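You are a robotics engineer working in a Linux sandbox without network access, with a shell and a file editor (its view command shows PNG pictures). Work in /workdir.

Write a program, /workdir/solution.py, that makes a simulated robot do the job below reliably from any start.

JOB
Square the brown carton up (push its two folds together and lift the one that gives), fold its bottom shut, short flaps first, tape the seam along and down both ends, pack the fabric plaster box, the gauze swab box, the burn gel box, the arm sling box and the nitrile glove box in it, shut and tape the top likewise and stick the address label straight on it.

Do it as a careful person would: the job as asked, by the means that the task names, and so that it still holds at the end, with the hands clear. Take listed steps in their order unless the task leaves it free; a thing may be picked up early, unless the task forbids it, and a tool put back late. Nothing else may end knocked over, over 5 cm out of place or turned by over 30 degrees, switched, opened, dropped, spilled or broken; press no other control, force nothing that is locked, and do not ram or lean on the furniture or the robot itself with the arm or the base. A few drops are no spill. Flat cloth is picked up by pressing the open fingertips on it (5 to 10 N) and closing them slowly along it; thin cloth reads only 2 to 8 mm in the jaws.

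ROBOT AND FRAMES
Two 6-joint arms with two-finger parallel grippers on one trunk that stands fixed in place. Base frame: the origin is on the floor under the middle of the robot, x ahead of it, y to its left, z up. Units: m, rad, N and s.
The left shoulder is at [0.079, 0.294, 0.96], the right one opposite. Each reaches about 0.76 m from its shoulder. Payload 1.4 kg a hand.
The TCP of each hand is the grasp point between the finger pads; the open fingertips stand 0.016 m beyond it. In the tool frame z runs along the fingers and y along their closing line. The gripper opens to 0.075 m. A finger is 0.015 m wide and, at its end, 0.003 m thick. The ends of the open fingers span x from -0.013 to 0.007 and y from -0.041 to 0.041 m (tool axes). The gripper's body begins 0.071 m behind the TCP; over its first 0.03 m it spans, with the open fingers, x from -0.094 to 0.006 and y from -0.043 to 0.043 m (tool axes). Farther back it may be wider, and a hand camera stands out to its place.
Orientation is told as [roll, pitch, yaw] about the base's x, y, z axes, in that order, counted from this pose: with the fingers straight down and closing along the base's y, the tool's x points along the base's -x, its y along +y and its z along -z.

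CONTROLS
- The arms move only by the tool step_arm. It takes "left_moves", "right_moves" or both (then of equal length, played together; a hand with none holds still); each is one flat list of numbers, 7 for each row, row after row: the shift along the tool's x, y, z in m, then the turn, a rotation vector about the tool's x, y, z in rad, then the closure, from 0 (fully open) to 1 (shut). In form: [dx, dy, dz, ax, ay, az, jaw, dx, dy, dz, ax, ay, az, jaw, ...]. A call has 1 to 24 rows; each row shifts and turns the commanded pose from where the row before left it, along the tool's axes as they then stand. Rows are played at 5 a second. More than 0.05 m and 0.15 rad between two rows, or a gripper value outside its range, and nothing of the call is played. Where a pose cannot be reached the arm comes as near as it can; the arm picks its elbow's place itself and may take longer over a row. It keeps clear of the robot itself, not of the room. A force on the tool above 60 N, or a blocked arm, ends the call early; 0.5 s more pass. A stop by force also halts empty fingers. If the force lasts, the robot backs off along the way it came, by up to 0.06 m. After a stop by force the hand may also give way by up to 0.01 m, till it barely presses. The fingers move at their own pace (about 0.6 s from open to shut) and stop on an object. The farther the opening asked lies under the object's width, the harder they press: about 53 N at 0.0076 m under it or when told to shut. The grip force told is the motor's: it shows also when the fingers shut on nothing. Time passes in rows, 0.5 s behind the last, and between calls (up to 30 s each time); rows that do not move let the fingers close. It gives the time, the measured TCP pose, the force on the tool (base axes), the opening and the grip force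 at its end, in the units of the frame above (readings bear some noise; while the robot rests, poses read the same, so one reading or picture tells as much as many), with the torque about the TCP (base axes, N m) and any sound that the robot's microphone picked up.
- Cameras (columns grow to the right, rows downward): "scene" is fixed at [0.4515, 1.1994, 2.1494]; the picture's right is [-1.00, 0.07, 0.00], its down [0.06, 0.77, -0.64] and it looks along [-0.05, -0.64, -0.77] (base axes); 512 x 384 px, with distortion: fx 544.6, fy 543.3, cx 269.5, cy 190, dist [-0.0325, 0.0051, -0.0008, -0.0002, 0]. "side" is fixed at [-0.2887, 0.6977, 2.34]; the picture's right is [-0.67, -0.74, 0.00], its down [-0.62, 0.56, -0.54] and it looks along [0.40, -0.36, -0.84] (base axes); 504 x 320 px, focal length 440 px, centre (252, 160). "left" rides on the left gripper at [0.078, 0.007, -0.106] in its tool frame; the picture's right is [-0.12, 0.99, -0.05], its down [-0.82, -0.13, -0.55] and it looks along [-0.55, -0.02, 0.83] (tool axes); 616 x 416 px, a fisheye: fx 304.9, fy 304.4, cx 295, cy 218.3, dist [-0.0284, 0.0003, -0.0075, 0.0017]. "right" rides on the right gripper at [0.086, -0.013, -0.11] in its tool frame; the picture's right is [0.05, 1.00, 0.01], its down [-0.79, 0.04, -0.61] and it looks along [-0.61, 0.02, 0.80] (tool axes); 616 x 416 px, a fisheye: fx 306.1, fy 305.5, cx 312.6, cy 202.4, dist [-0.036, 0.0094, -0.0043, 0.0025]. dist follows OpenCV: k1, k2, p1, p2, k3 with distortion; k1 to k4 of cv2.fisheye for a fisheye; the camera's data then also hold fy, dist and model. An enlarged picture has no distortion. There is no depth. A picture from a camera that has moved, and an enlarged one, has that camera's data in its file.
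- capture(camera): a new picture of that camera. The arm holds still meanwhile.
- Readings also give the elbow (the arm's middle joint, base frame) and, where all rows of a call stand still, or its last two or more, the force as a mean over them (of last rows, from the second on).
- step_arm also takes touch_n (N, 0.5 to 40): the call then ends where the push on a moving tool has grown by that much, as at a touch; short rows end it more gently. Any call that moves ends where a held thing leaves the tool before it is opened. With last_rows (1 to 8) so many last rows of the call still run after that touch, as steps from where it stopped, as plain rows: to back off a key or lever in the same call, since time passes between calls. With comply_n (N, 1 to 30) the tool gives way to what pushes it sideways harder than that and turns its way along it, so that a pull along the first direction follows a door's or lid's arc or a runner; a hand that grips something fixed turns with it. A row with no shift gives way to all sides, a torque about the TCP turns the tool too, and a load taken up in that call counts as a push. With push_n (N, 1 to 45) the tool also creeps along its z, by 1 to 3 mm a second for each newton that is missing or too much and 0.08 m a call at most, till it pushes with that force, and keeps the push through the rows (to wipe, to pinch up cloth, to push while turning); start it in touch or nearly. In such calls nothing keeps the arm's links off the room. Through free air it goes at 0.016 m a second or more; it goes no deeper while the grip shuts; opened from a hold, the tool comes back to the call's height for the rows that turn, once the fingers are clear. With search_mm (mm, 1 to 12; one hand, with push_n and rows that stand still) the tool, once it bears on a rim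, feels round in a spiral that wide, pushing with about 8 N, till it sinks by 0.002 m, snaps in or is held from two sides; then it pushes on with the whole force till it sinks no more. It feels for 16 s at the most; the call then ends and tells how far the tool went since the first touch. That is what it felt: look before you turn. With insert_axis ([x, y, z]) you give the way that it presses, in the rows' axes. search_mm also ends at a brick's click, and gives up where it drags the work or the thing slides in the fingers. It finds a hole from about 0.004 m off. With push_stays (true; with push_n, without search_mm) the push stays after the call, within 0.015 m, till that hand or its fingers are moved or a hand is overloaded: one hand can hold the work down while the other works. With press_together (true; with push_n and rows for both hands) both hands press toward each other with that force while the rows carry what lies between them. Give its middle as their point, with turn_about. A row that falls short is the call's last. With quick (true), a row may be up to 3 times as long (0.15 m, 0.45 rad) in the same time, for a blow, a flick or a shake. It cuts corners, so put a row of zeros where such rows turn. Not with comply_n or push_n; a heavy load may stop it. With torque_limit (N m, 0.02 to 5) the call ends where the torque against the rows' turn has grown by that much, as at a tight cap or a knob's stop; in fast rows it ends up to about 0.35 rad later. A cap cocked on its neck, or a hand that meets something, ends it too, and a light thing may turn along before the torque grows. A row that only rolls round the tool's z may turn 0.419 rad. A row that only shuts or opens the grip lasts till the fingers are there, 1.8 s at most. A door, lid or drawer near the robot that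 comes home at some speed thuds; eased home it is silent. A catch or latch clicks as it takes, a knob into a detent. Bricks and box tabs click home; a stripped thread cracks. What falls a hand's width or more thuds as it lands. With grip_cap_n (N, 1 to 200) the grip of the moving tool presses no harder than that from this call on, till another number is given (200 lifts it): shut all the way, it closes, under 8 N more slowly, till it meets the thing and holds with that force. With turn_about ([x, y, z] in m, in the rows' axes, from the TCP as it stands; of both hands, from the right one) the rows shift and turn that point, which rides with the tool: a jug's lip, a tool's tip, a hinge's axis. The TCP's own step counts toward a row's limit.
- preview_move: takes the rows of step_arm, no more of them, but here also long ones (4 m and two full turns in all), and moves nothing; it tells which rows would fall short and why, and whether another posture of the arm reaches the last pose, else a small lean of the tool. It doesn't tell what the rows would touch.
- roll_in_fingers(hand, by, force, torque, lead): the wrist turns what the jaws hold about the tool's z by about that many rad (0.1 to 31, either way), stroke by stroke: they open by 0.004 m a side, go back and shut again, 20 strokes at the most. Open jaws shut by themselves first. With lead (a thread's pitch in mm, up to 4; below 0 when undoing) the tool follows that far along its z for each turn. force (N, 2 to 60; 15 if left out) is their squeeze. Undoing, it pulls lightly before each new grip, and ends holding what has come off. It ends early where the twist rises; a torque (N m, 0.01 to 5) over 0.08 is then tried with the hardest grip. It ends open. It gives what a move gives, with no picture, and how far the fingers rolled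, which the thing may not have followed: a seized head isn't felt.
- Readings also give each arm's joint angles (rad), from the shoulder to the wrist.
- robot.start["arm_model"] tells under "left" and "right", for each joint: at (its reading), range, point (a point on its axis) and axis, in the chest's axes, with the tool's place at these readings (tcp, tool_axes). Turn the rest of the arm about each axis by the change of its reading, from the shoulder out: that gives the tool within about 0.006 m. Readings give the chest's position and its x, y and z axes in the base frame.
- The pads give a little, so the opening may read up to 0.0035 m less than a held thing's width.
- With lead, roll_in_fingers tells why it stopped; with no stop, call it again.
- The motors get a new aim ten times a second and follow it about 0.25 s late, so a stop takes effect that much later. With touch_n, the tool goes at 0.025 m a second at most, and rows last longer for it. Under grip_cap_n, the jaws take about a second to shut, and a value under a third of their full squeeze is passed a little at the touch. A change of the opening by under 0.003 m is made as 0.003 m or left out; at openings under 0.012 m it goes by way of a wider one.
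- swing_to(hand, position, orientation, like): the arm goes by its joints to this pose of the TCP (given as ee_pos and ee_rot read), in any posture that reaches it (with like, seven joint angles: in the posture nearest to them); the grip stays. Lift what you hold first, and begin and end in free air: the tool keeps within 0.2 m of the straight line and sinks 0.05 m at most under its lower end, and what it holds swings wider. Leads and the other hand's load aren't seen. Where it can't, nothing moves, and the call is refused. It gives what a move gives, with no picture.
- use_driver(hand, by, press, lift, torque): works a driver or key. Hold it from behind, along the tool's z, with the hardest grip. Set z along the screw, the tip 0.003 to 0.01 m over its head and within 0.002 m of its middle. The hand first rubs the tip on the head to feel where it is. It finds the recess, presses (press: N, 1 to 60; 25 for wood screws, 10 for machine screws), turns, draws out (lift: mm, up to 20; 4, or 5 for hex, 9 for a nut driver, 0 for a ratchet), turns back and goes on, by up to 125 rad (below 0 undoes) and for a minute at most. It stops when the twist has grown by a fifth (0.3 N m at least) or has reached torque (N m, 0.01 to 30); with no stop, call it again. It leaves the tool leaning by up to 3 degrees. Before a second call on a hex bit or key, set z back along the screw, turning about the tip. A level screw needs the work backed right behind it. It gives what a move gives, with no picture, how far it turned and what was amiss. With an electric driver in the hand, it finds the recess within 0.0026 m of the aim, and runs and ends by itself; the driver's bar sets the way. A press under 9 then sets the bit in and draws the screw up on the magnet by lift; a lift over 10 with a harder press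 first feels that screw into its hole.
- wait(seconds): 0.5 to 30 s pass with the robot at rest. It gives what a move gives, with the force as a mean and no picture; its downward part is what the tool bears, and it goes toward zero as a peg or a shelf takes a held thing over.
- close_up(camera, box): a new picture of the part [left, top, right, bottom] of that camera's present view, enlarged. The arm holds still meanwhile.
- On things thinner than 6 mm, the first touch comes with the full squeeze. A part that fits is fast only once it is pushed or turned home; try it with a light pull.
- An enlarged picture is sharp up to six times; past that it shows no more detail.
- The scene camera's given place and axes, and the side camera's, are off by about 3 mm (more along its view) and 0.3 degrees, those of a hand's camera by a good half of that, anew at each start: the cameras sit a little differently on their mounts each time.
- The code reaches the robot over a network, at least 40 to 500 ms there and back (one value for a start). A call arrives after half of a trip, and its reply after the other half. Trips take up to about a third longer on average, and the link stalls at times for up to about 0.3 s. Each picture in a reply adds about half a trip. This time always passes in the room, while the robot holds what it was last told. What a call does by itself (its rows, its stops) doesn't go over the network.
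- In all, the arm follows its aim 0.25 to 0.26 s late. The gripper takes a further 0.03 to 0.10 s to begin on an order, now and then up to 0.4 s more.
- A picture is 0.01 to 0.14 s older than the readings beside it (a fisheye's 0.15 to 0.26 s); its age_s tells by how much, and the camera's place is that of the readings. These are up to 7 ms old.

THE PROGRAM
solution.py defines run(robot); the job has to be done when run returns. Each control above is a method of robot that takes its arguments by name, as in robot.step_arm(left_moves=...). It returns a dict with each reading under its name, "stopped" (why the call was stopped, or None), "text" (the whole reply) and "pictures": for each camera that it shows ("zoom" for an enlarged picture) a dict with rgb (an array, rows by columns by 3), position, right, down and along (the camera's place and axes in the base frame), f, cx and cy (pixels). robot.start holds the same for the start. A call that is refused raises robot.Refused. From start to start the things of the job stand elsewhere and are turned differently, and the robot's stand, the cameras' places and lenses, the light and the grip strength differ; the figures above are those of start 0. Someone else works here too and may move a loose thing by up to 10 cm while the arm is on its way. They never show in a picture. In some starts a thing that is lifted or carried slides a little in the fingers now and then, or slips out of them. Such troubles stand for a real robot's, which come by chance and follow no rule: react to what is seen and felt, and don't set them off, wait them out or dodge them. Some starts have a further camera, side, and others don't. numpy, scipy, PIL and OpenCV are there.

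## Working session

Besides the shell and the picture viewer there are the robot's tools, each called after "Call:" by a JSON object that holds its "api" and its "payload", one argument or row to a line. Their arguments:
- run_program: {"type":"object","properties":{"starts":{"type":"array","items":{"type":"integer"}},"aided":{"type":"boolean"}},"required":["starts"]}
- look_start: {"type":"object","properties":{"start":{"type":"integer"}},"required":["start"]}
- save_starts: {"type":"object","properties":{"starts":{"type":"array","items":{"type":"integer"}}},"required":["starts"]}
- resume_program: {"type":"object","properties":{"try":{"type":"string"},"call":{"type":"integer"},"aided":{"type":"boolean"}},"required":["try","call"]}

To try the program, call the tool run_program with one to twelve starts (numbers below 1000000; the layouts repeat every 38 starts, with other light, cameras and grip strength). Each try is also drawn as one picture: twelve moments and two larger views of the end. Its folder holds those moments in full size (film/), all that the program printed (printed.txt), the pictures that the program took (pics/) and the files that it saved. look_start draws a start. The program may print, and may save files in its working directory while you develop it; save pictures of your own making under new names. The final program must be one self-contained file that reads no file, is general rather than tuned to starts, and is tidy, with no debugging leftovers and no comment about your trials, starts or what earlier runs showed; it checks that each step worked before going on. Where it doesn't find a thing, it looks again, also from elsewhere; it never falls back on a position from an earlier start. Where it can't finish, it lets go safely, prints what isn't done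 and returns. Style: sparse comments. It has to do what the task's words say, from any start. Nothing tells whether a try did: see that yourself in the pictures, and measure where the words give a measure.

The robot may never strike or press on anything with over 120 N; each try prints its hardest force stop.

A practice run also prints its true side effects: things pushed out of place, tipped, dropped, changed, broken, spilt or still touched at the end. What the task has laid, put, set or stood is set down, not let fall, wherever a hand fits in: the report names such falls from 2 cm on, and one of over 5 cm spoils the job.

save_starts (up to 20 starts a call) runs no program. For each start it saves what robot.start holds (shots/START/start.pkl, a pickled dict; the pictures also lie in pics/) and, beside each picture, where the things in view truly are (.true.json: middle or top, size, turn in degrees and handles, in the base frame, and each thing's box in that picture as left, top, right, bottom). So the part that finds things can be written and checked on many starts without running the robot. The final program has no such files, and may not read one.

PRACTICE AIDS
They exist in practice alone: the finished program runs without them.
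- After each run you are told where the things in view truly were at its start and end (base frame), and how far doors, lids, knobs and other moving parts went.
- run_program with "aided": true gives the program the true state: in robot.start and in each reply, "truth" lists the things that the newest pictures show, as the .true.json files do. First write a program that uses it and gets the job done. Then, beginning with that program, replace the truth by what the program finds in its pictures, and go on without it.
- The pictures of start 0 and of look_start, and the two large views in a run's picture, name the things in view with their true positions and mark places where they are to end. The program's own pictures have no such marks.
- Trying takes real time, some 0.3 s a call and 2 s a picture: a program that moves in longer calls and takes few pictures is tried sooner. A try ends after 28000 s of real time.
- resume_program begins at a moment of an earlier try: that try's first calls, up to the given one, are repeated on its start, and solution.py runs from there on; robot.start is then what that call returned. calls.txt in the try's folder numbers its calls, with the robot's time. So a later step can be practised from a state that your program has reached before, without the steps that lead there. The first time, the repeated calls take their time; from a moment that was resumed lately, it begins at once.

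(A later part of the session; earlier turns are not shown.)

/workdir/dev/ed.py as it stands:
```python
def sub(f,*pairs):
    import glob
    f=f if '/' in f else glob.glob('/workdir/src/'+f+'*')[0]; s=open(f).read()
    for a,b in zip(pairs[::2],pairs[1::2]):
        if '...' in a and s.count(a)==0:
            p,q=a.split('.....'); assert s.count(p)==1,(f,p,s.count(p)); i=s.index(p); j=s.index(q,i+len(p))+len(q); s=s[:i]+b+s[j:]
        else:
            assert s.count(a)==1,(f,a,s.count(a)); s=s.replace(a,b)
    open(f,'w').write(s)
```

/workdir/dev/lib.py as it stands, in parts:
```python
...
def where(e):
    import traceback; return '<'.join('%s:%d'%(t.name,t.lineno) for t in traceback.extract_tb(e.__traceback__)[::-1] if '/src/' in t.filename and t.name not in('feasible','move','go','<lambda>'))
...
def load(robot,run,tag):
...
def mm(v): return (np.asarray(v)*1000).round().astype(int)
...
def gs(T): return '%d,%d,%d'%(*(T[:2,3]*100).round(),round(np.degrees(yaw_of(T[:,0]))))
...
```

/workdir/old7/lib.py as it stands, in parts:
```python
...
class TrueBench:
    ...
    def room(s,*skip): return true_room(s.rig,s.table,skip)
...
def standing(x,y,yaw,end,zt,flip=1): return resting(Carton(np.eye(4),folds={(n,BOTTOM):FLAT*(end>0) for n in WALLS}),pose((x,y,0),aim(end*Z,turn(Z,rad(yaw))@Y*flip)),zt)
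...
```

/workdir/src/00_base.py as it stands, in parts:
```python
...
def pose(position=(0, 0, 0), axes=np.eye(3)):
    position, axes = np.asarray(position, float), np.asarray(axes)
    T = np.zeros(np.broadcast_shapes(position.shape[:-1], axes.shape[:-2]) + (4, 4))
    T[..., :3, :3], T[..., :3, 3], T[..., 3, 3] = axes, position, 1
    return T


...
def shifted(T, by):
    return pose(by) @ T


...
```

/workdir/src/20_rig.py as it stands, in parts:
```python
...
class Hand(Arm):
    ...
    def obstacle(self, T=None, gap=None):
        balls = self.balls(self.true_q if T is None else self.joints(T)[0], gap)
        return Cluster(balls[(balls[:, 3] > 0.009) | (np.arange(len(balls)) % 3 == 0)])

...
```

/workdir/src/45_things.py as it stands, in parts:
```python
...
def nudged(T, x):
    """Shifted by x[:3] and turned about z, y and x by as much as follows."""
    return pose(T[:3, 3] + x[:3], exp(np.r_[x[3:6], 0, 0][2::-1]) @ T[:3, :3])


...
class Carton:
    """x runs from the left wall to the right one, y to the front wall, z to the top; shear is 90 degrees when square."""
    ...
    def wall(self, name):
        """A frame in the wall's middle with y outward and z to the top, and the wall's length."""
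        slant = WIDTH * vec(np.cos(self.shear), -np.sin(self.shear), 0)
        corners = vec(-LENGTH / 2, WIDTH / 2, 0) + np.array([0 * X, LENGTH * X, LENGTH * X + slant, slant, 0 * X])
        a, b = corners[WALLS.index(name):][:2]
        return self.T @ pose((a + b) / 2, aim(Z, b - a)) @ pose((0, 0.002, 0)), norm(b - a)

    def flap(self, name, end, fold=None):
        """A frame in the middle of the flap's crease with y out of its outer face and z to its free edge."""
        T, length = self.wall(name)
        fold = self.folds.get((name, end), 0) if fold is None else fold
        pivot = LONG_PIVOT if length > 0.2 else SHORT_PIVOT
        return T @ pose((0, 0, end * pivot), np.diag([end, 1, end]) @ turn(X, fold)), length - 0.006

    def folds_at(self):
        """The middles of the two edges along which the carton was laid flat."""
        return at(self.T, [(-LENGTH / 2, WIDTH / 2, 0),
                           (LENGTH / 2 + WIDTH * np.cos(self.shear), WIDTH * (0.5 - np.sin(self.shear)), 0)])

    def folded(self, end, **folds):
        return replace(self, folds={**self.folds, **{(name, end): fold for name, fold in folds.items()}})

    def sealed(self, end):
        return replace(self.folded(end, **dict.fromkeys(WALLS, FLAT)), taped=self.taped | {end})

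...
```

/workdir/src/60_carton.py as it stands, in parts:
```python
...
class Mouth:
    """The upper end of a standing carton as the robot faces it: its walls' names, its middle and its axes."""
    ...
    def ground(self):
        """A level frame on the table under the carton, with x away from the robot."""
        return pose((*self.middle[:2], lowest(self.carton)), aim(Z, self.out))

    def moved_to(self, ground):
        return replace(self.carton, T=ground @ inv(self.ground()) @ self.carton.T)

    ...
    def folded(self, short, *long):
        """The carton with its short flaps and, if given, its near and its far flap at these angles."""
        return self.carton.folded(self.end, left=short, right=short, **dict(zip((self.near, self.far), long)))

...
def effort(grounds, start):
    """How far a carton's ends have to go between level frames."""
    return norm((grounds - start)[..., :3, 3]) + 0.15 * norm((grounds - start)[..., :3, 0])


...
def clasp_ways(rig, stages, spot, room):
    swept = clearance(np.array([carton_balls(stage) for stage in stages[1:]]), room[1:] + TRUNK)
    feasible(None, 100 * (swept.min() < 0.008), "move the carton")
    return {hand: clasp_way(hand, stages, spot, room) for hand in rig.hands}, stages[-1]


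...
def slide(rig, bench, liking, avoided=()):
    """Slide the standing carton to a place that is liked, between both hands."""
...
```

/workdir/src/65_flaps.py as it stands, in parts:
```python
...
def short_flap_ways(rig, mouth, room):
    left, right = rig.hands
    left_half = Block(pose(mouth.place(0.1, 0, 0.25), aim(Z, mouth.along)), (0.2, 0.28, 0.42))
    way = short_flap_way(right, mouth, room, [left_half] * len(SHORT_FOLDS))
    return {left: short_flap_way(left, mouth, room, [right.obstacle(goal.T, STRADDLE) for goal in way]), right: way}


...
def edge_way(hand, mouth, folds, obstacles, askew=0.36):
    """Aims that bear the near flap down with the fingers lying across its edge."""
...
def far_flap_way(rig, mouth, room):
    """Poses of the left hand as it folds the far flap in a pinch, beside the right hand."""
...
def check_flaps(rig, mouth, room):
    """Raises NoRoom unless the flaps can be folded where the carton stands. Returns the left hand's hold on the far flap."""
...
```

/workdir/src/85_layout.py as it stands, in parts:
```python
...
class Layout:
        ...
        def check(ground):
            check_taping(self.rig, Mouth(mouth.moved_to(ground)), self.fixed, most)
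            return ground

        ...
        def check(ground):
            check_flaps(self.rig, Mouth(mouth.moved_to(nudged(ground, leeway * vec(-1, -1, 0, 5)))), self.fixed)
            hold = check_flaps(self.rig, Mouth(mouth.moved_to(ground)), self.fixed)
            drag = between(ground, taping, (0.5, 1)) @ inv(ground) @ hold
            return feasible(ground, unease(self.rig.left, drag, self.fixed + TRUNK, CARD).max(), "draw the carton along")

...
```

```bash
cd /workdir; dev/who 117_start119 128 137 210; dev/who 117_start119 164 171 210; sed -n '/^== 4/,$p' runs/117_start119/log.txt | cut -c1-190 | head -30; grep layout runs/117_start119/log.txt
```

```text
128 push_folds:63 l[326 243 764] g0.0 F[0.1 -0.7 -1. ] e[4 2 1] r[346 -172 769] g16.0 F[-0.1 -0.7 1.2] e[1 1 1]
129 push_folds:65 l[329 244 764] g0.0 F[0.5 -1.1 -1.6] e[0 1 1]
130 push_folds:65 r[346 -171 770] g16.0 F[0.5 0.6 -0.8] e[0 0 1]
131 push_folds:66 l[328 246 755] g0.0 F[0.1 -0.2 1. ] e[1 -1 2] r[338 -173 760] g15.6 F[-0.5 -1.2 3.3] e[9 2 3]
132 push_folds:72 l[328 246 755] g0.0 F[-0. 1.6 4.1] e[0 0 0] r[338 -173 760] g16.0 F[-2.2 -8.1 8.3] e[-1 6 0]
133 push_folds:72 l[328 246 755] g0.0 F[-0. 1.6 4.1] e[0 0 0] r[338 -173 760] g16.0 F[-0.9 -7.3 5.6] e[-1 5 0]
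134 push_folds:72 l[328 246 755] g0.0 F[-0. 1.6 4.1] e[0 0 0] r[338 -174 760] g16.0 F[-0.7 -7.9 5.4] e[-1 5 1]
135 push_folds:72 l[328 246 755] g0.0 F[-0. 1.6 4.1] e[0 0 0] r[338 -174 760] g16.0 F[-0.2 -8. 4.1] e[-1 5 1]
136 push_folds:72 l[328 246 755] g0.0 F[-0. 1.6 4.1] e[0 0 0] r[338 -174 760] g16.0 F[0.1 -8.2 3.4] e[-1 5 1]
137 push_folds:77 l[319 236 755] g0.0 F[-0. 11.2 0.2] e[9 11 -1] r[324 -149 769] g16.4 F[-0.8 -9.2 2.5] e[15 -26 -11]
164 push_folds:63 l[316 242 765] g0.0 F[0.2 -2. -2.3] e[0 0 0] r[342 -172 771] g16.0 F[1. 1. -1.1] e[0 -1 0]
165 push_folds:66 l[310 244 755] g0.0 F[-0.4 -0.2 1.7] e[6 -1 3] r[334 -174 760] g15.6 F[-0.4 -0.6 2.3] e[8 1 2]
166 push_folds:72 l[311 244 756] g0.0 F[-0.4 2.2 6.2] e[-1 -1 -1] r[333 -174 760] g16.0 F[-1.8 -7.6 7.5] e[0 5 1]
167 push_folds:72 l[311 244 756] g0.0 F[-0.4 2.1 6. ] e[-1 -1 -1] r[333 -174 760] g16.0 F[-0.5 -6.7 4.2] e[0 5 1]
168 push_folds:72 l[311 244 756] g0.0 F[-0.4 2.1 6. ] e[-1 -1 -1] r[334 -174 760] g16.0 F[0.7 -6.1 1.9] e[-1 5 1]
169 push_folds:72 l[311 244 756] g0.0 F[-0.4 2.1 6. ] e[-1 -1 -1] r[334 -175 760] g16.0 F[0.8 -6.8 1.8] e[-1 5 1]
170 push_folds:72 l[311 244 756] g0.0 F[-0.4 2.1 6. ] e[-1 -1 -1] r[334 -175 760] g16.0 F[1.2 -7. 1. ] e[-1 5 1]
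171 push_folds:77 left hand OOR: row 8 (row 8: the arm would meet the robot's body; short by 0.007 m and 0.035 rad) l[300 236 756] g0.0 F[-1.2 11.3 3.1] e[11 8 -2] r[317 -149 767] g16.0 F[0.9 -5.7 -2.1] e[18 -2
== 4 stand the carton up call 240 t=347 real 565 cpu 101
246 SEE carton confirm:177<stand_up:185 sisc 49/91 d 0,2,-1/0 sh=86 bb=-2 lt=2 rt=10 ERR -6,-1,0/0 sh86 
264 SEE carton stand_up:195<stand:220 sisc 40/87 d 5,-7,0/0 sh=82 bb=-13 rt=9
278 SEE carton confirm:177<clasp:110 siri 50/77 d 3,-3,-1/0 sh=80 bb=-12 rt=8 ERR -6,-1,0/0 sh80 rt=0
288 SEE carton clasp:118<slide:212 sisc 44/83 d 3,-3,0/1 sh=77 bb=-13 ft=2 rt=8
300 SEE carton confirm:177<clasp:110 sile 48/73 d 2,-4,-1/0 sh=75 bb=-12 rt=5 ERR -6,-1,-1/0 sh75 rt=0
311 SEE carton clasp:118<slide:212 sisc 52/84 d -2,-4,-1/1 sh=74 bb=-12 rt=7
320 SEE carton confirm:177<clasp:110 sile 49/73 d 0,-1,0/0 sh=74 bb=-12 rt=6 ERR -6,-2,-1/0 sh74 rt=0
331 SEE carton clasp:118<slide:212 sisc 51/86 d -1,1,-2/1 sh=73 bb=-12 rt=6
341 SEE carton confirm:177<clasp:110 sile 50/71 d 0,0,0/0 sh=73 bb=-12 rt=5 ERR -6,-1,-1/0 sh74 rt=0
352 SEE carton clasp:118<slide:212 sisc 54/86 d -3,0,-2/0 sh=73 bb=-12 rt=4
363 SEE carton confirm:177<clasp:110 sile 52/90 d 0,0,1/0 sh=73 bb=-12 rt=3 ERR -6,-1,-1/0 sh73 
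374 SEE carton clasp:118<slide:212 sisc 53/86 d -2,1,-1/2 sh=73 bb=-12 rt=3
374 TROUBLE the carton does not stand as it should stand:227<persist:29
382 SEE carton review:201 sisc 53/86 d 0,0,0/0 sh=73 bb=-12
384 GAUGE review:203 fb=0(0?) rb=0(0?) bb=-12(-13) lb=0(0?)
399 SEE carton confirm:177<clasp:110 sile 53/71 d 0,0,1/0 sh=73 bb=-11 ERR -6,-1,0/0 sh73 
410 SEE carton clasp:118<slide:212 sisc 55/86 d -1,-2,-1/1 sh=72 bb=-12
421 SEE carton confirm:177<clasp:110 sile 52/89 d 0,0,0/0 sh=72 bb=-12 ERR -6,-1,-1/0 sh72 
432 SEE carton clasp:118<slide:212 sisc 57/86 d -3,0,-2/1 sh=72 bb=-12
441 SEE carton confirm:177<clasp:110 sile 53/91 d 0,0,0/0 sh=72 bb=-11 ERR -6,-1,-1/0 sh72 
452 SEE carton clasp:118<slide:212 sisc 54/85 d -2,2,-2/2 sh=72 bb=-12
461 SEE carton confirm:177<clasp:110 sile 50/87 d 0,0,1/0 sh=72 bb=-11 ERR -6,-1,-1/0 sh72 
472 SEE carton clasp:118<slide:212 sisc 54/82 d -2,0,-2/2 sh=72 bb=-12
484 SEE carton confirm:177<clasp:110 sile 51/90 d 0,0,1/0 sh=72 bb=-12 ERR -6,-1,0/0 sh72 
495 SEE carton clasp:118<slide:212 sisc 56/86 d -3,1,-2/0 sh=72 bb=-12
509 SEE carton confirm:177<clasp:110 sile 55/86 d 1,0,0/0 sh=72 bb=-12 ERR -5,-1,-1/0 sh72 
520 SEE carton clasp:118<slide:212 sisc 54/87 d -1,0,-2/2 sh=72 bb=-12
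520 TROUBLE the carton does not stand as it should stand:227<persist:29
528 SEE carton review:201 sisc 52/80 d 0,0,0/0 sh=72 bb=-12
layout 36,-1,55 38,-9,60 40,-8,25 43,-13,40 54,-42,60
```

```bash
cd /workdir; for d in runs/117_* runs/112_*; do echo -n "${d#runs/}: "; sed -n '/^== 2/,/^== 8/p' $d/log.txt | grep -E "^==|SEE carton" | sed -E 's/^== ([0-9]+).*t=([0-9]+).*/[\1 t\2]/; s/.* sh=([0-9]+).*/\1/' | head -24 | tr '\n' ' '; echo; done; dev/who 117_start119 222 234 170; cat src/65_flaps.py
```

```text
117_start114: [2 t245] 1 88 [3 t312] [4 t312] 88 88 [5 t359] 88 87 [6 t426] 88 88 87 87 [7 t523] 87 87 87 [8 t713] [20 t1675] 88 88 88 
117_start117: [2 t234] 2 87 [3 t300] [4 t300] 87 86 [5 t347] 85 87 [6 t414] 87 87 88 88 [7 t510] 88 88 88 [8 t700] [20 t1513] [21 t1543] 
117_start119: [2 t161] 2 2 1 1 1 2 2 87 [3 t347] [4 t347] 86 82 80 77 75 74 74 73 73 73 73 73 73 
117_start121: [2 t196] 2 88 [3 t278] [4 t278] 88 87 [5 t332] 86 87 [6 t407] 87 87 88 90 [7 t517] 90 90 90 [8 t730] [20 t1741] [21 t1787] 
117_start124: [2 t177] 1 88 [3 t246] [4 t246] 89 89 [5 t301] 89 88 [6 t377] 88 88 87 87 [7 t486] 87 87 87 [8 t706] 
117_start126: [2 t336] 1 87 [3 t407] [4 t407] 87 86 [5 t459] 86 87 [6 t538] 87 88 88 87 [7 t654] 87 87 87 87 87 87 87 [8 t1095] 
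117_start127: [2 t257] 1 88 [3 t325] [4 t325] 88 87 [5 t377] 86 87 [6 t452] 87 88 87 87 [7 t556] 87 87 87 [8 t754] [20 t2113] 88 88 88 
117_start128: [2 t187] 2 88 [3 t251] [4 t251] 88 87 [5 t300] 87 87 [6 t371] 87 87 88 88 [7 t464] 88 88 88 [8 t643] [20 t1554] 88 88 88 
112_start111: [2 t193] 1 87 [3 t258] [4 t258] 87 88 [5 t315] 88 87 [6 t383] 87 87 87 87 [7 t477] 87 87 87 [8 t665] [20 t1561] 87 87 87 
112_start77: 
112_start78: [2 t223] 2 87 [3 t292] [4 t292] 87 85 [5 t343] 85 87 [6 t415] 87 87 87 87 [7 t510] 87 87 87 [8 t689] 
112_start80: [2 t265] 1 87 [3 t331] [4 t331] 87 83 [5 t380] 83 87 [6 t456] 87 87 88 88 [7 t554] 88 88 88 [8 t756] 
112_start82: [2 t171] 1 87 [3 t241] [4 t241] 87 87 [5 t290] 86 87 [6 t367] 87 87 87 87 [7 t475] 87 87 87 87 87 87 87 [8 t931] 
112_start85: [2 t127] 1 2 2 2 2 
112_start87: [2 t232] 1 87 [3 t292] [4 t292] 87 86 [5 t337] 85 87 [6 t403] 87 87 87 88 [7 t495] 88 88 88 88 88 88 89 
112_start94: [2 t243] 1 89 [3 t317] [4 t317] 89 88 [5 t372] 87 88 [6 t455] 88 87 88 87 [7 t561] 87 87 
222 push_folds:72 l[338 250 755] g0.0 F[-0.7 3. 6.3] e[0 0 0] r[366 -169 760] g18.4 F[0.7 -5.6 2.2] e[-1 5 1]
223 push_folds:72 l[338 250 755] g0.0 F[-0.6 3. 6.2] e[0 0 0] r[366 -170 760] g18.4 F[1.4 -5.9 1.9] e[-1 5 1]
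224 push_folds:72 l[338 250 755] g0.0 F[-0.7 3. 6.3] e[0 0 0] r[366 -170 760] g18.4 F[1.6 -6.3 1.2] e[-1 5 1]
225 push_folds:72 l[338 250 755] g0.0 F[-0.7 3.1 6.6] e[0 0 0] r[357 -151 764] g18.0 F[3.2 0.7 -5.3] e[9 -14 -4]
226 push_folds:77 l[336 251 752] g0.0 F[-1.6 14.7 1. ] e[2 -2 3] r[349 -133 764] g18.4 F[-1.5 -13.1 5.2] e[16 -18 -6]
227 push_folds:77 l[352 239 765] g0.0 F[0.9 13.1 -3.8] e[-14 -1 -5] r[340 -142 825] g19.2 F[0.5 -12.3 -0.9] e[25 3 15]
228 push_folds:77 l[348 227 755] g0.0 F[-0.3 7.8 -1.4] e[-8 -16 6] r[361 -133 881] g18.4 F[0.9 -7.1 0.8] e[0 21 10]
229 push_folds:77 l[348 226 754] g0.0 F[-6. 20. 14.4] e[-5 -36 7] r[366 -128 891] g19.2 F[1.6 -12.4 2.2] e[-11 58 21]
230 push_folds:77 l[344 216 757] g0.0 F[-0.6 1.2 -2.6] e[-3 1 0] r[358 17 911] g18.0 F[2.4 0.1 -0.4] e[-8 -6 -9]
231 push_folds:91 r[355 40 906] g17.6 F[1.3 1.1 3.8] e[-7 -12 -11]
232 push_folds:92 l[344 218 754] g0.0 F[-0.5 0.3 -0.3] e[-3 -1 2]
233 withdraw:187 l[334 320 790] g0.0 F[-0.3 0.7 0.9] e[0 -1 1]
234 push_folds:94 r[346 76 873] g18.0 F[-1.2 -3.3 8.1] e[-1 -2 -10]


# ---------------------------------------------------------------- flaps

SHANK = vec(-0.008, 0, -0.004)
STRADDLE = 0.03
SHORT_FOLDS = rad(np.r_[-10:126:15, 135])
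FAR_FOLDS, NEAR_FOLDS = rad(vec(0, 15, 30, 45, 55, 63, 70)), rad(np.arange(0, 91, 10))


def dipped(direction, dip):
    return direction * np.cos(dip) - Z * np.sin(dip)


def short_flap_way(hand, mouth, room, neighbours):
    """Aims that fold a short flap far past flat, since it springs back. The fingers straddle its edge, so that a pad bears on it."""
    name = mouth.left if hand.side > 0 else mouth.right
    folds = SHORT_FOLDS + min(mouth.fold(name), 0) * (SHORT_FOLDS < 0)
    flaps, inward = mouth.carton.flap(name, mouth.end, folds)[0], -mouth.carton.wall(name)[0][:3, 1]
    dips, leans, twists = np.array(list(product(np.arange(0.6, 2.2, 0.15), np.arange(-1.05, 1.06, 0.15), np.arange(-2, 3) / 4))).T
    axes = turn(Z, twists) @ turn(inward, leans) @ turn(np.cross(Z, inward), dips) @ aim(inward, np.cross(Z, inward))
    holds = touching((0, 0, 0), axes, (0, -STRADDLE / 2, 0.016))[:, None] @ pose(axes=turn(Z, (0, np.pi)))
    stations = []
    for flap, fold, neighbour in zip(flaps, folds, neighbours):
        tip_first = (dips < max(fold, 1.4)) & (axes[:, :, 2] @ flap[:3, 1] < -np.cos(1.1 + max(1.2 - fold, 0)))
        spot = at(flap, (0, CARD / 2, np.interp(fold, (1.3, 2.1), (0.062, 0.044)))) - 0.012 * mouth.out
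        T = shifted(holds[tip_first & (np.abs(twists) <= max(fold / 2, 0))].reshape(-1, 4, 4), spot)
        stations.append((T, [*room, *TRUNK, neighbour, *eased(mouth.folded(fold).blocks(), 0.008)]))
    way = feasible(*best_way(hand, stations, STRADDLE), "fold the short flaps")
    return [Aim(T, STRADDLE, -3.5 * (fold > 0) * flap[:3, 1]) for T, flap, fold in zip(way, flaps, folds)]


def short_flap_ways(rig, mouth, room):
    left, right = rig.hands
    left_half = Block(pose(mouth.place(0.1, 0, 0.25), aim(Z, mouth.along)), (0.2, 0.28, 0.42))
    way = short_flap_way(right, mouth, room, [left_half] * len(SHORT_FOLDS))
    return {left: short_flap_way(left, mouth, room, [right.obstacle(goal.T, STRADDLE) for goal in way]), right: way}


def fold_short_flaps(rig, bench):
    """Both at once, so that the carton stays put."""
    mouth = Mouth(bench.carton)
    ways = short_flap_ways(rig, mouth, bench.room(Carton))
    for hand, way in ways.items():
        hover(rig, hand, way[0].T, bench.room(), STRADDLE, way=Z)
    seen = bench.confirm(mouth.carton).T @ inv(mouth.carton.T)
    for hand in rig.hands:
        ways[hand] = [replace(goal, T=seen @ goal.T) for goal in ways[hand]]
        reach(rig, hand, ways[hand][0].T, bench.room(), STRADDLE, way=Z)
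    rig.lead({hand: way[1:] for hand, way in ways.items()}, 3)
    rig.call("wait", seconds=10)
    rig.move({hand: [goal.T for goal in way[:3:-1]] for hand, way in ways.items()}, 0.06)
    bench.note(mouth.folded(1.3))
    for hand in rig.hands:
        withdraw(rig, hand, bench.room())
    stand_clear(rig, bench)
    bench.find(mouth.folded(1.35), mouth.folded(0.7), spread=mouth.doubt(0.01, 0.14))
    if min(bench.gauge(mouth.flaps("left", "right"))) < 0.65:
        raise Failed("a short flap does not stay folded")


def edge_way(hand, mouth, folds, obstacles, askew=0.36):
    """Aims that bear the near flap down with the fingers lying across its edge."""
    stations = []
    for fold in folds:
        carton = mouth.folded(FLAT, fold, 0.8)
        edge = at(carton.flap(mouth.near, mouth.end)[0], FLAP * Z)
        T = touching(edge + 0.05 * Z, facing(dipped(mouth.out, max(fold - 0.7, 0)), askew), SHANK)
        for _ in range(8):
            T = shifted(T, -clearance(placed(T, tool_balls(0)), [carton.panels()[mouth.near, mouth.end]])[:, None] * Z)
        stations.append((T, obstacles + TRUNK + carton.blocks(*mouth.flaps(mouth.near), slack=0.01)))
    way = feasible(*best_way(hand, stations, 0, room=0.01), "fold the near flap")
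    leans = np.maximum(0.38 - folds / 3, 0)
    forces = np.minimum(0.35, folds - folds[0]) / (FLAP * np.sin(folds + leans))
    return [Aim(T, 0, force * dipped(mouth.out, FLAT - lean), SHANK) for T, lean, force in zip(way, leans, forces)]


def over_short_flaps(mouth, up):
    """The right hand's pose with its tips over one short flap, its heel over the other and its wrist away from the far flap."""
    axes = turn(mouth.along, rad(-10)) @ turn(Z, rad(-9)) @ aim(dipped(mouth.along, rad(51)), Z)
    return touching(mouth.place(0.06, -0.005, up), axes, (-0.006, 0, 0.016))


def far_flap_way(rig, mouth, room):
    """Poses of the left hand as it folds the far flap in a pinch, beside the right hand."""
    left, right = rig.hands
    folds = np.maximum(FAR_FOLDS, mouth.fold(mouth.far))
    swept = [mouth.folded(FLAT, 0, fold).panels()[mouth.far, mouth.end] for fold in FAR_FOLDS[:3]]
    holding = np.array([over_short_flaps(mouth, up) for up in (-0.007, 0.05)])
    feasible(None, unease(right, holding, room + TRUNK + swept, 0).max(), "hold the short flaps")
    flaps = mouth.carton.flap(mouth.far, mouth.end, folds)[0]
    holds = inv(flaps[0]) @ pinches(at(flaps[0], 0.058 * Z) + 0.095 * mouth.along, flaps[0, :3, 1], 0.06)
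    costs = np.array([unease(left, flap @ holds, [*room, *TRUNK, right.obstacle(over_short_flaps(mouth, 0.07 * (fold > 0.8)), 0),
                                                  *mouth.folded(1.8, 0, fold).blocks(*mouth.flaps(mouth.far))], CARD)
                      for flap, fold in zip(flaps, folds)])
    k = np.argmin(costs[:5].sum(axis=0) + np.minimum(costs[5:], 8).sum(axis=0))
    return feasible(flaps @ holds[k], costs[:5, k].max(), "take hold of the far flap")[costs[:, k] < 100]


def check_flaps(rig, mouth, room):
    """Raises NoRoom unless the flaps can be folded where the carton stands. Returns the left hand's hold on the far flap."""
    mouth = Mouth(mouth.folded(0, 0, 0))
    hold = far_flap_way(rig, mouth, room)[3]
    edge_way(rig.right, mouth, NEAR_FOLDS[::3], room + [rig.left.obstacle(hold, CARD)])
    short_flap_ways(rig, mouth, room)
    return hold


def fold_near_flap(rig, bench, way):
    """The left hand bears the far flap down on the short flaps, so that they let the near flap pass."""
    left, right = rig.hands
    mouth = Mouth(bench.carton)
    plan = right, mouth, NEAR_FOLDS, bench.room(Carton) + [left.obstacle()]
    aims = edge_way(*plan) if passes(edge_way, *plan) else edge_way(*plan, 0.6)
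    aims += aims[-1:]
    reach(rig, right, shifted(aims[0].T, 0.012 * Z), bench.room(), 0, way=Z)
    rig.go(left, *[Aim(T, 0, -5 * Z) for T in way], speed=0.05, spin=0.3)
    holds = [way[-1]] * 4 + [between(way[-1], way[0], 0.5)] + [way[0]] * len(aims)
    rig.lead({right: aims, left: [Aim(T, 0, -4 * Z - goal.push * (0.6, 0.6, 0)) for T, goal in zip(holds, aims)]}, 3)
    rig.go(left, way[0])
    rig.call("wait", seconds=4)
    rig.go(right, *[goal.T for goal in aims[:3:-1]], shifted(aims[4].T, 0.03 * Z), speed=0.05)
    folded = bench.note(mouth.folded(FLAT, 0.85, 0.8))
    make_way(rig, right, bench.room() + mouth.carton.blocks())
    bench.note(bench.glance(folded, spread=mouth.doubt(0.006, 0.1)) or folded)
    return bench.gauge(mouth.flaps(mouth.near))[0] > 0.45


def fold_long_flaps(rig, bench, ground):
    """The right hand keeps the short flaps down till the far flap has passed over them. Then the carton is drawn to a level frame."""
    left, right = rig.hands
    mouth = Mouth(bench.carton)
    way = far_flap_way(rig, mouth, bench.room(Carton))
    hover(rig, left, way[0], bench.room(), 0.05)
    bench.confirm(mouth.carton)
    reach(rig, left, way[0], bench.room(), 0.05)
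    pinch_card(rig, left)
    if max(mouth.fold(mouth.near), mouth.fold(mouth.far)) < 0.5:
        reach(rig, right, over_short_flaps(mouth, 0.035), bench.room(), 0, way=Z)
        rig.go(right, Aim(over_short_flaps(mouth, -0.007), 0, -1.5 * Z), speed=0.04)
    rig.go(left, *[Aim(T, 0, -3 * Z) for T in way[1:4]], speed=0.05, spin=0.3)
    begun = bench.note(mouth.folded(FLAT, mouth.fold(mouth.near), 0.8))
    withdraw(rig, right, bench.room(), way=Z)
    bench.note(bench.glance(begun, spread=mouth.doubt(0.005, 0.08)) or begun)
    if mouth.fold(mouth.near) < 0.45 and not any(fold_near_flap(rig, bench, way[3:]) for _ in range(2)):
        raise Failed("the near flap does not stay folded")

    mouth = Mouth(bench.carton)
    drag = between(mouth.ground(), ground, np.linspace(0.2, 1, 5)) @ inv(mouth.ground()) @ left.T
    rig.go(left, *drag[left.joints(drag)[1] > 0.02], speed=0.06, spin=0.3)
    rig.settle(left, 0.003)
    rig.grip(left, 0.025)
    mouth = Mouth(mouth.moved_to(ground))
    bench.note(mouth.folded(1.45, 0.85, 0.58 * FAR_FOLDS[len(way) - 1]))
    withdraw(rig, left, bench.room())
    stand_clear(rig, bench)
    bench.find(bench.carton, spread=mouth.doubt(0.009, 0.14))
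    if min(bench.gauge(mouth.flaps(mouth.near, mouth.far))) < 0.35:
        raise Failed("a long flap does not stay folded")
```

```bash
cd /workdir; ls runs/117_start119 | head -30 | tr '\n' ' '; ls runs/117_start119/film | tr '\n' ' '; for s in 119 117 114 126; do grep -E "push_folds:(91|92|94|95)" runs/117_start$s/who.txt | tail -5 | sed -E 's/<[a-z_:<0-9]+//' | cut -c1-120;  grep "push_folds:98" runs/117_start$s/log.txt | cut -c1-100; done; for s in 80 78; do grep -E "push_folds:(91|92|94|95)" runs/112_start$s/who.txt | tail -5 | sed -E 's/<[a-z_:<0-9]+//' | cut -c1-120;  grep "push_folds:98" runs/112_start$s/log.txt | cut -c1-100; done
```

```text
calls.txt ck_0.pkl ck_1.pkl ck_2.pkl ck_3.pkl ck_4.pkl ck_cal.pkl film film.png fit log.txt pics printed.txt s_138_scene.png s_172_scene.png s_375_scene.png s_521_scene.png s_659_scene.png solution.py views.pkl who.txt 00_0s.png 01_32s.png 02_97s.png 03_156s.png 04_222s.png 05_290s.png 06_404s.png 07_568s.png 08_727s.png 09_884s.png 10_1041s.png 11_1194s.png 231 step_arm push_folds:91  r[355  40 906] g17.6 F[1.3 1.1 3.8] e[ -7 -12 -11]
232 step_arm push_folds:92  l[344 218 754] g0.0 F[-0.5  0.3 -0.3] e[-3 -1  2]
234 step_arm push_folds:94  r[346  76 873] g18.0 F[-1.2 -3.3  8.1] e[ -1  -2 -10]
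235 step_arm push_folds:95  r[353 -35 910] g18.0 F[-0.1  0.3 -0.3] e[ 1 -2  0]
240 SEE carton push_folds:98<square:117 siri 47/90 d 9,-24,0/1 sh=87 bb=-3 rt=10
187 step_arm push_folds:91  r[ 397 -234  886] g16.7 F[ 1.7 -0.1  1. ] e[4 2 5]
188 step_arm push_folds:92  l[447 -57 749] g0.0 F[ 0.4 -0.6 -0.9] e[-2  1  3]
190 step_arm push_folds:94  r[ 411 -190  859] g17.1 F[-1.1 -1.8  6.3] e[-1  1 -3]
191 step_arm push_folds:95  r[ 386 -297  911] g16.7 F[-0.8 -0.6  1.2] e[ 1  1 -3]
196 SEE carton push_folds:98<square:117 scsi 42/99 d -3,1,0/-4 sh=87  ERR -1,-1,3/0 sh87 
199 step_arm push_folds:91  r[446 -30 885] g16.0 F[ 0.  -0.5  3.9] e[4 2 5]
200 step_arm push_folds:92  l[395 147 753] g0.0 F[ 1.3 -1.  -1.2] e[-6 -1  0]
202 step_arm push_folds:94  r[438  10 860] g16.0 F[-1.2 -3.5  7.6] e[-6  4 -4]
203 step_arm push_folds:95  r[477 -90 908] g15.8 F[-0.5 -0.4  0.4] e[-4  1 -1]
208 SEE carton push_folds:98<square:117 scsi 54/90 d 1,-3,0/-2 sh=88 
213 step_arm push_folds:91  r[384   4 892] g15.0 F[0.3 0.  3.9] e[ 0 -4  1]
214 step_arm push_folds:92  l[386 191 752] g0.0 F[-0.6  0.6 -0.5] e[ 1 -1  3]
216 step_arm push_folds:94  r[382  47 862] g14.9 F[-1.2 -1.5  6.5] e[ 1 -2 -1]
217 step_arm push_folds:95  r[384 -65 906] g14.7 F[-0.9 -0.7  1.2] e[2 1 1]
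222 SEE carton push_folds:98<square:117 scsi 43/93 d -3,-13,0/0 sh=87 
194 step_arm push_folds:91  r[382  -5 899] g20.8 F[ 0.7 -0.3  2.8] e[0 2 2]
195 step_arm push_folds:92  l[389 184 759] g0.0 F[-1.   1.4  0.8] e[ 0 -1  2]
197 step_arm push_folds:94  r[386  40 870] g20.8 F[ 0.3 -1.2  4.5] e[-3  1 -3]
198 step_arm push_folds:95  r[383 -68 920] g20.8 F[-0.3 -0.4  1.1] e[-2  0 -4]
203 SEE carton push_folds:98<square:117 scsi 48/44 d 2,-2,0/1 sh=87 
196 step_arm push_folds:91  r[ 395 -119  885] g17.8 F[-0.3 -1.4  4.6] e[2 7 1]
197 step_arm push_folds:92  l[484  59 754] g0.0 F[ 0.5 -0.2 -0. ] e[-5  2 -6]
199 step_arm push_folds:94  r[412 -75 855] g17.8 F[-0.8 -0.9  3.9] e[4 5 0]
200 step_arm push_folds:95  r[ 371 -173  898] g17.8 F[ 0.7  0.5 -1.3] e[ 0  1 -1]
206 SEE carton push_folds:98<square:117 scsi 45/75 d 4,-14,0/-2 sh=87 
```

```bash
cd /workdir/dev && python3 - <<'E'
from ed import sub
sub('45','''    def sealed(self, end):''','''    def squared(self, within):
        """Forced square within an angle, about its middle."""
        other = replace(self, shear=np.clip(self.shear, FLAT - within, FLAT + within))
        return replace(other, T=shifted(self.T, np.mean(self.folds_at() - other.folds_at(), axis=0)))

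    def sealed(self, end):''')
sub('60','''"""The carton with its short flaps and, if given, its near and its far flap at these angles."""
        return self.carton.folded(''','''"""The carton with its short flaps, which wedge it square, and, if given, its near and its far flap at these angles."""
        carton = self.carton.squared(np.interp(short, (0, 0.4, 0.8, 1.3), (1, 0.4, 0.17, 0.055)))
        return carton.folded(''')
sub('65','''    flaps, inward = mouth.carton.flap(name, mouth.end, folds)[0], -mouth.carton.wall(name)[0][:3, 1]
''','''    flaps, inward = [mouth.folded(fold).flap(name, mouth.end)[0] for fold in folds], -mouth.folded(FLAT).wall(name)[0][:3, 1]
''','''    mouth = Mouth(mouth.folded(0, 0, 0))
    hold = far_flap_way(rig, mouth, room)[3]
    edge_way(rig.right, mouth, NEAR_FOLDS[::3], room + [rig.left.obstacle(hold, CARD)])
    short_flap_ways(rig, mouth, room)
''','''    wedged = Mouth(Mouth(mouth.folded(FLAT)).folded(0, 0, 0))
    hold = far_flap_way(rig, wedged, room)[3]
    edge_way(rig.right, wedged, NEAR_FOLDS[::3], room + [rig.left.obstacle(hold, CARD)])
    short_flap_ways(rig, Mouth(mouth.folded(0, 0, 0)), room)
''')
E
cat > t1.py <<'E'
from lib import *
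b,w,lay=load(None,'117_start119','4'); G=lay.folding[-1]
for n in (264,288,311,374,520):
    c=pickle.load(open('/workdir/runs/117_start119/fit/%d.pkl'%n,'rb'))[-1]; m=Mouth(c)
    try: check_flaps(b,m,w.room(Carton)); r='ok'
    except NoRoom as e: r=str(e)+where(e)
    print(n,mm((m.ground()-G)[:2,3]),gs(m.ground()),round(np.degrees(c.shear)),r)
m=Mouth(standing(Carton(pose()),pose(),BOTTOM))
for sh in (90,87,75):
  for d in ((0,0,0,0),(.01,0,0,0),(-.01,0,0,0),(0,.01,0,0),(0,-.01,0,0),(0,0,0,.08),(0,0,0,-.08)):
    try: check_flaps(b,Mouth(Mouth(replace(m.carton,shear=rad(sh))).moved_to(nudged(G,vec(*d)))),w.room(Carton)); r='ok'
    except NoRoom as e: r=str(e)[19:]
    print(sh,d,r,end='; ')
  print()
E
W=600 ./py t1.py
```

```text
264 [-2 -1] 36,-2,55 83 ok
288 [-2  2] 36,-1,56 78 ok
311 [-6 -1] 36,-2,56 74 ok
374 [-3  1] 36,-1,57 73 ok
520 [-1 -1] 36,-2,57 73 ok
90 (0, 0, 0, 0) ok; 90 (0.01, 0, 0, 0) ok; 90 (-0.01, 0, 0, 0) ok; 90 (0, 0.01, 0, 0) ok; 90 (0, -0.01, 0, 0) ok; 90 (0, 0, 0, 0.08)  fold the short flaps; 90 (0, 0, 0, -0.08) ok; 
87 (0, 0, 0, 0) ok; 87 (0.01, 0, 0, 0) ok; 87 (-0.01, 0, 0, 0) ok; 87 (0, 0.01, 0, 0) ok; 87 (0, -0.01, 0, 0) ok; 87 (0, 0, 0, 0.08)  fold the short flaps; 87 (0, 0, 0, -0.08) ok; 
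75 (0, 0, 0, 0) ok; 75 (0.01, 0, 0, 0) ok; 75 (-0.01, 0, 0, 0) ok; 75 (0, 0.01, 0, 0) ok; 75 (0, -0.01, 0, 0) ok; 75 (0, 0, 0, 0.08)  fold the short flaps; 75 (0, 0, 0, -0.08) ok; 
```

```bash
cd /workdir/dev && python3 - <<'E'
from ed import sub
sub('60','''def slide(rig, bench, liking, avoided=()):
    """Slide the standing carton to a place that is liked, between both hands."""''','''def slide(rig, bench, liking, avoided=(), for_folding=False):
    """Slide the standing carton to a place that is liked, between both hands."""''',
'''    def check(ground):
        return clasp_ways(rig, [mouth.moved_to(T)''','''    def check(ground):
        if for_folding:
            check_flaps(rig, Mouth(mouth.moved_to(ground)), room)
        return clasp_ways(rig, [mouth.moved_to(T)''','200 * effort(grounds, ground))','200 * effort(grounds, ground), for_folding=True)')
sub('90','if mishaps >= 3:','if mishaps >= 5:')
E
cd ..; dev/sol 'resume=("117_start119",4),upto=7'; cat src/70_tape.py; sed -n '/^== 17/,$p' runs/117_start124/log.txt | cut -c1-170 | head -34; grep layout runs/117_start124/log.txt
```

```text
import ok


# ---------------------------------------------------------------- taping

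TAB, STRADDLE, PIN = 0.05, 0.06, 16.0
ASIDE = vec(1.2, 0.6, 1.2, 1.1, 0, 0)
FIRST_SLANT, LAST_SLANT, CUT_SLANT = rad(-6), rad(54), rad(30)


def gun_at(mouth, along, up, slant):
    """The gun's pose for a place of its roller."""
    return pose(mouth.place(along, 0, up), aim(-mouth.out, dipped(-mouth.along, FLAT - slant))) @ pose(-ROLLER)


def on_face(face, place, lift=0.0):
    """The roller's place and the gun's slant on one of the three faces, so far along the tape from the middle of the top."""
    lift += ROLLER_RADIUS
    along, up = ((-HALF - lift, place + HALF), (place, lift), (HALF + lift, HALF - place))[face]
    return along, up, np.interp(place, (-0.07, 0.09), (FIRST_SLANT, LAST_SLANT))


def gun_stations(mouth):
    """Poses of the gun along its run: three while the left hand holds the flaps, then one, then three while it braces the carton."""
    return np.array([gun_at(mouth, *station) for station in (
        on_face(0, -HALF - TAB, 0.04), on_face(1, 0.012 - HALF), on_face(1, -0.04), (HALF + 0.008, 0.016, LAST_SLANT),
        on_face(2, HALF + 0.01, 0.004), on_face(2, HALF + TAB), (HALF + 0.016, -TAB, CUT_SLANT + 0.07))])


def with_gun(rig, stations, hold):
    return [Cluster(np.vstack([rig.right.obstacle(T @ hold, GUN.size[1]).balls, placed(T, GUN.balls())])) for T in stations]


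def taping_costs(rig, mouth, room):
    costs = grasp_costs(rig, GUN, gun_stations(mouth), room + [rig.left.obstacle(rig.left.tool(ASIDE))], GUN.size[1]).max(axis=0)
    holds = GUN.holds()[0]
    costs[0] = costs[:, (holds[:, 0, 0] < 0.9) | (holds[:, 0, 2] < -0.1)] = 1e4
    return costs + 3 * holds[:, 0, 2]


def flap_holding_axes(mouth):
    return aim(dipped(-mouth.along, 1.05), mouth.along)


def bracing_pose(rig, mouth, hold, room):
    """How the left hand can pin the carton down with both fingertips, beside the gun, and at what cost."""
    spots = np.array(list(product((0, 0.03, 0.055, 0.075), (0.03, 0.04, 0.05))))
    axes = (turn(Z, np.arange(40) * np.pi / 20)[:, None] @ DOWN @ turn(Y, rad(vec(-39, -30, -20, 0, 20, 30, 38)))).reshape(-1, 3, 3)
    T = np.vstack([touching(mouth.place(*spot, 0.002), axes) for spot in spots])
    left, stations, out = rig.left, gun_stations(mouth)[4:], np.repeat(spots[:, 1], len(axes))
    cost = unease(left, T, room + TRUNK + with_gun(rig, stations, hold) + mouth.carton.blocks(*mouth.flaps()), STRADDLE, 0.025)
    cost += 20 * (out - 0.03) + 100 * (out + STRADDLE / 2 * np.abs(T[:, :3, 1] @ mouth.out) > 0.072)

    # The robot keeps the arms' ordered postures apart, and under load these are nearer each other than the true ones.
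    q = left.joints(T[cost < 100])[0] + left.torques(left.joints(T[cost.argmin()])[0], TIP, -PIN * Z) / STIFFNESS
    raised = [rig.right.obstacle(shifted(station, 0.045 * Z) @ hold, GUN.size[1]) for station in stations]
    tight = 1 - left.clearance(feasible(q, cost.min(), "hold the carton"), raised, STRADDLE, 0.04) / 0.04
    T, cost = T[cost < 100], cost[cost < 100] + 5 * tight ** 2
    return Aim(T[cost.argmin()], None, -PIN * np.interp(tight[cost.argmin()], (0.7, 1.1), (1, 0.65)) * Z), cost.min()


def check_taping(rig, mouth, room, most):
    costs = taping_costs(rig, mouth, room)[1]
    hold = feasible(GUN.holds()[0][costs.argmin()], costs.min(), "tape the carton")
    holding = touching(mouth.place(0.04), flap_holding_axes(mouth))
    feasible(None, unease(rig.left, holding[None], room + with_gun(rig, gun_stations(mouth)[:3], hold), 0.05)[0], "hold the flaps")
    feasible(None, 100 / most * bracing_pose(rig, mouth, hold, room)[1], "hold the carton with ease")


class Strip:
    """A run of the tape gun over a carton's seam: up the right end, along the top and down the left end."""

    def __init__(self, rig, mouth):
        self.rig, self.hand, self.mouth = rig, rig.right, mouth
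        self.roller = at(inv(self.hand.hold), ROLLER)
        self.normals = (-mouth.along, Z, mouth.along)
        self.off, self.extra = np.zeros(3), np.zeros(3)

    def aim(self, along, up, slant, push=0.0):
        return Aim(shifted(gun_at(self.mouth, along, up, slant), self.off) @ self.hand.hold, 0, self.extra + push, self.roller)

    def on(self, face, place, force=0.0, lift=0.0):
        return self.aim(*on_face(face, place, lift), -force * self.normals[face])

    def go(self, *aims, speed=0.03):
        """Where the left hand bears on the carton, it takes up the roller's sideways push."""
        ways, left = {self.hand: aims}, self.rig.left
        if left.goal.push.any():
            ways[left] = [replace(left.goal, push=left.goal.push - (goal.push - self.hand.goal.push) * (0.8, 0.8, 0)) for goal in aims]
        self.rig.move(ways, speed, 0.3)

    def hover(self, *aims):
        self.extra = np.zeros(3)
        self.go(*[replace(goal, push=self.extra) for goal in (self.hand.goal, *aims)], speed=0.04)
        self.rig.settle(self.hand, 0.002, self.roller)

    def press(self, face, place, force):
        """Roll to a place, easing off if caught on an edge. Tells whether tape came off the roll."""
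        normal = self.normals[face]
        self.go(self.on(face, place, force))
        lacking = self.hand.lacking()
        self.extra = self.extra + 0.5 * (lacking - normal * (lacking @ normal))
        self.extra *= 2.5 / max(norm(self.extra), 2.5)
        self.off = self.off - 0.7 * normal * (self.hand.miss @ normal)
        if norm(self.off) > 0.03:
            raise Failed("the carton gives way to the roller")
        if abs(self.hand.miss @ np.cross(normal, self.mouth.out)) > 0.01:
            self.hover(self.on(face, place + 0.003, lift=0.003))
        return self.rig.hears("rip")

    def roll(self, face, start, end, force, near=0.016):
        """Lay tape along a face till near an end; where it stops coming off the roll, go back and press harder."""
        place, self.laid, tries = start, start - 0.005, 0
        while tries < 4:
            if self.press(face, place, force + (0.7, 1.2, 0.7)[face] * tries):
                self.laid = place
            if end - self.laid < near:
                return True
            if place == end or place - self.laid > 0.028:
                tries += 1
                place = max(self.laid, start - 0.003 * tries)
            else:
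                place = min(end, place + (0.006 if end - place < 0.04 else 0.009))
        return False

    def cut(self):
        """Tip the gun on to its blade with a light touch, so that the roller lays no more, and press till the tape parts."""
        steps = [(slant, 1.5) for slant in np.linspace(LAST_SLANT, CUT_SLANT, 4)] + [(CUT_SLANT - 0.03 * k, 3 + 0.8 * k) for k in range(7)]
        for slant, force in steps:
            self.go(self.aim(HALF + ROLLER_RADIUS, -TAB, slant, -force * self.mouth.along))
            parted = self.rig.hears("snap")
            if parted:
                break
        self.extra = np.zeros(3)
        self.rig.move({self.hand: [self.aim(HALF + 0.022, -TAB, slant)], self.rig.left: [self.rig.left.goal.T]})
        return parted


def hold_long_flaps(rig, bench):
    """Bring both long flaps down between the left hand's fingertips, and keep them there."""
    mouth, left = Mouth(bench.carton), rig.left
    aims = []
    for share in (*np.linspace(0, 1, 7), 1):
        near, far = (at(mouth.carton.flap(*flap, share * FLAT + (1 - share) * mouth.carton.folds[flap])[0], (0, CARD / 2, 0.053))
                     for flap in mouth.flaps(mouth.near, mouth.far))
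        axes = turn(mouth.along, np.arcsin(unit(near - far)[2])) @ flap_holding_axes(mouth)
        aims.append(Aim(touching((near + far) / 2 + 0.04 * mouth.along, axes), min(OPEN_WIDTH, norm(far - near)), -PIN * (0.1 + 0.9 * share) * Z))
    reach(rig, left, shifted(aims[0].T, 0.026 * Z), bench.room(), OPEN_WIDTH, way=Z)
    bench.confirm(mouth.carton)
    rig.lead({left: aims}, 4, True)
    shut = mouth.folded(FLAT, FLAT, FLAT)
    return Mouth(bench.note(bench.glance(shut, spread=mouth.doubt(0.005, 0.02)) or shut))


def brace(rig, bench):
    goal, _ = bracing_pose(rig, Mouth(bench.carton), rig.right.hold, bench.room(Carton))
    reach(rig, rig.left, shifted(goal.T, 0.008 * Z), bench.room() + [rig.right.obstacle()], STRADDLE)
    rig.lead({rig.left: [replace(goal, push=-3 * Z), goal]}, 3, True)


def let_go_of_top(rig, bench, way):
    rig.go(rig.left, rig.left.goal.T)
    withdraw(rig, rig.left, bench.room() + [rig.right.obstacle()], way=way)
    return passes(travel, rig, rig.left, rig.left.tool(ASIDE), bench.room())


def lay_strip(rig, bench):
    costs = taping_costs(rig, Mouth(bench.carton), bench.room(Carton, GUN))
    fetch(rig, bench, GUN, feasible(costs, costs.min(), "tape the carton"))
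    travel(rig, rig.right, gun_stations(Mouth(bench.carton))[0] @ rig.right.hold, bench.room())
    rig.settle(rig.right, 0.002)
    bench.see_held(rig.right)
    mouth = hold_long_flaps(rig, bench)
    strip = Strip(rig, mouth)
    strip.hover(strip.on(0, -HALF - TAB, lift=0.004))
    if not strip.roll(0, -HALF - TAB, -HALF - 0.008, 5):
        raise Failed("the tape does not take")
    strip.hover(strip.aim(-HALF - 0.014, 0.008, FIRST_SLANT), strip.aim(-HALF - 0.006, 0.017, FIRST_SLANT),
                strip.on(1, 0.012 - HALF, lift=0.004))
    laid = [strip.roll(1, 0.012 - HALF, -0.036, 6, 0.027)]
    feasible(None, 100 * (not let_go_of_top(rig, bench, Z + mouth.along)), "take the left hand off the seam")
    laid.append(strip.roll(1, strip.laid + 0.005, HALF - 0.009, 7))
    strip.hover(strip.on(1, HALF - 0.011, lift=0.004), strip.aim(HALF + 0.008, 0.016, LAST_SLANT),
                strip.aim(HALF + 0.019, 0.006, LAST_SLANT), strip.on(2, HALF + 0.014, lift=0.004))
    brace(rig, bench)
    laid += [strip.roll(2, HALF + 0.014, HALF + TAB, 5), strip.cut()]
    if all(laid):
        bench.note(mouth.carton.sealed(mouth.end))
    let_go_of_top(rig, bench, Z + mouth.out)
    withdraw(rig, rig.right, bench.room(), way=Z + 0.6 * mouth.along)


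def tape_seam(rig, bench):
    mouth = Mouth(bench.carton)
    if mouth.end not in bench.carton.taped:
        lay_strip(rig, bench)
        put_back(rig, bench, rig.right, TAPING_GRASPS)
    carton = bench.find(bench.carton)
    if min(bench.gauge(mouth.flaps(mouth.near, mouth.far))) < 1.1:
        carton = replace(bench.carton, taped=carton.taped - {mouth.end})
    if mouth.end not in bench.note(carton).taped:
        raise Failed("the tape did not take all along the seam")
== 17 tape the top call 754 t=1507 real 1758 cpu 185
760 SEE tape gu confirm:177<take:44 scsi 59/94 d 2,-2,0/0 ERR [-5  0  0]/0 tilt0
775 SEE tape gu see_held:193<lay_strip:171 sc 50/77 d -1,-2,1/1 ERR [-5  0 -2]/19 tilt91
782 SEE carton confirm:177<hold_long_flaps:148 scsi 65/68 d 0,0,0/0 sh=87 bb=90 fb=90 lb=90 rb=90 bt=50 ft=35 lt=79 rt=88 ERR -5,1,0/0 sh87 lt=88
792 SEE carton hold_long_flaps:151<lay_strip:172 scsi 60/85 d -1,-4,0/1 sh=87 bb=90 fb=90 lb=90 rb=90 bt=90 ft=89 lt=89 rt=89 ERR -5,0,0/0 sh87 
802 roll 0 True 6 calls off [ 5 -3  0]
810 roll 1 True 6 calls off [ 5 -3  1]
834 roll 1 True 21 calls off [ 5 -3  3]
851 roll 2 True 7 calls off [ 1 -1  3]
856 SOUND snap
864 SEE tape gu see_held:193<lay:72 sc 72/30 d 4,-2,3/-1 ERR [-4  4  2]/0 tilt1
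875 SEE carton tape_seam:197 scsi 49/74 d 1,-4,0/0 sh=87 bb=90 fb=90 lb=90 rb=90 bt=90 ft=90 lt=90 rt=90 ERR -5,0,0/0 sh87 
877 GAUGE tape_seam:198 bt=90(90) ft=57(90?)
877 TROUBLE the tape did not take all along the seam tape_seam:201<persist:29
886 SEE carton review:201 scsi 51/75 d 0,0,0/0 sh=87 bb=90 fb=90 lb=90 rb=90 bt=86 ft=56 lt=89 rt=90
888 GAUGE review:203 ft=56(90?) rt=90(89?) bt=86(90?) lt=89(89?)
897 SEE tape gu confirm:177<take:44 scsi 60/94 d 2,-5,0/1 ERR [-6  0  0]/0 tilt0
909 SEE tape gu see_held:193<lay_strip:171 sc 47/87 d -2,-1,0/0 ERR [-6 -1 -2]/15 tilt91
916 SEE carton confirm:177<hold_long_flaps:148 scle 51/62 d 0,1,0/0 sh=87 bb=90 fb=90 lb=90 rb=90 bt=86 ft=56 lt=89 rt=90 ERR -5,2,0/0 sh87 ft=90
926 SEE carton hold_long_flaps:151<lay_strip:172 scsi 52/75 d 4,-1,0/-1 sh=87 bb=90 fb=90 lb=90 rb=90 bt=89 ft=89 lt=89 rt=89 ERR -5,0,0/0 sh87 
936 roll 0 True 6 calls off [ 6 -4  0]
945 roll 1 True 6 calls off [ 6 -4 -1]
969 roll 1 True 21 calls off [ 6 -4  3]
987 roll 2 True 6 calls off [ 2 -1  3]
991 SOUND snap
999 SEE tape gu see_held:193<lay:72 sc 65/40 d 4,1,-3/-1(4,3) ERR [-5  3  3]/0 tilt6
1012 SEE carton tape_seam:197 scsi 49/74 d -1,-5,0/0 sh=87 bb=90 fb=90 lb=90 rb=90 bt=90 ft=90 lt=90 rt=90 ERR -5,0,0/0 sh87 
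1014 GAUGE tape_seam:198 bt=90(90) ft=57(90)
1014 TROUBLE the tape did not take all along the seam tape_seam:201<persist:29
1023 SEE carton review:201 scsi 50/74 d 0,0,0/0 sh=87 bb=90 fb=90 lb=90 rb=90 bt=86 ft=56 lt=89 rt=89
1025 GAUGE review:203 ft=56(90?) rt=89(89?) bt=86(90?) lt=89(89?)
1034 SEE tape gu confirm:177<take:44 scsi 60/94 d 0,-8,0/1 ERR [-6  0  0]/0 tilt0
1046 SEE tape gu see_held:193<lay_strip:171 sc 48/89 d -2,-1,0/0 ERR [-6  0 -2]/15 tilt90
1056 SEE carton confirm:177<hold_long_flaps:148 scle 51/61 d 0,0,0/0 sh=87 bb=90 fb=90 lb=90 rb=90 bt=86 ft=57 lt=89 rt=89 ERR -6,0,0/0 sh87 ft=90
layout 48,3,30 48,3,65 51,-3,30 51,-3,55 47,-30,-60
```

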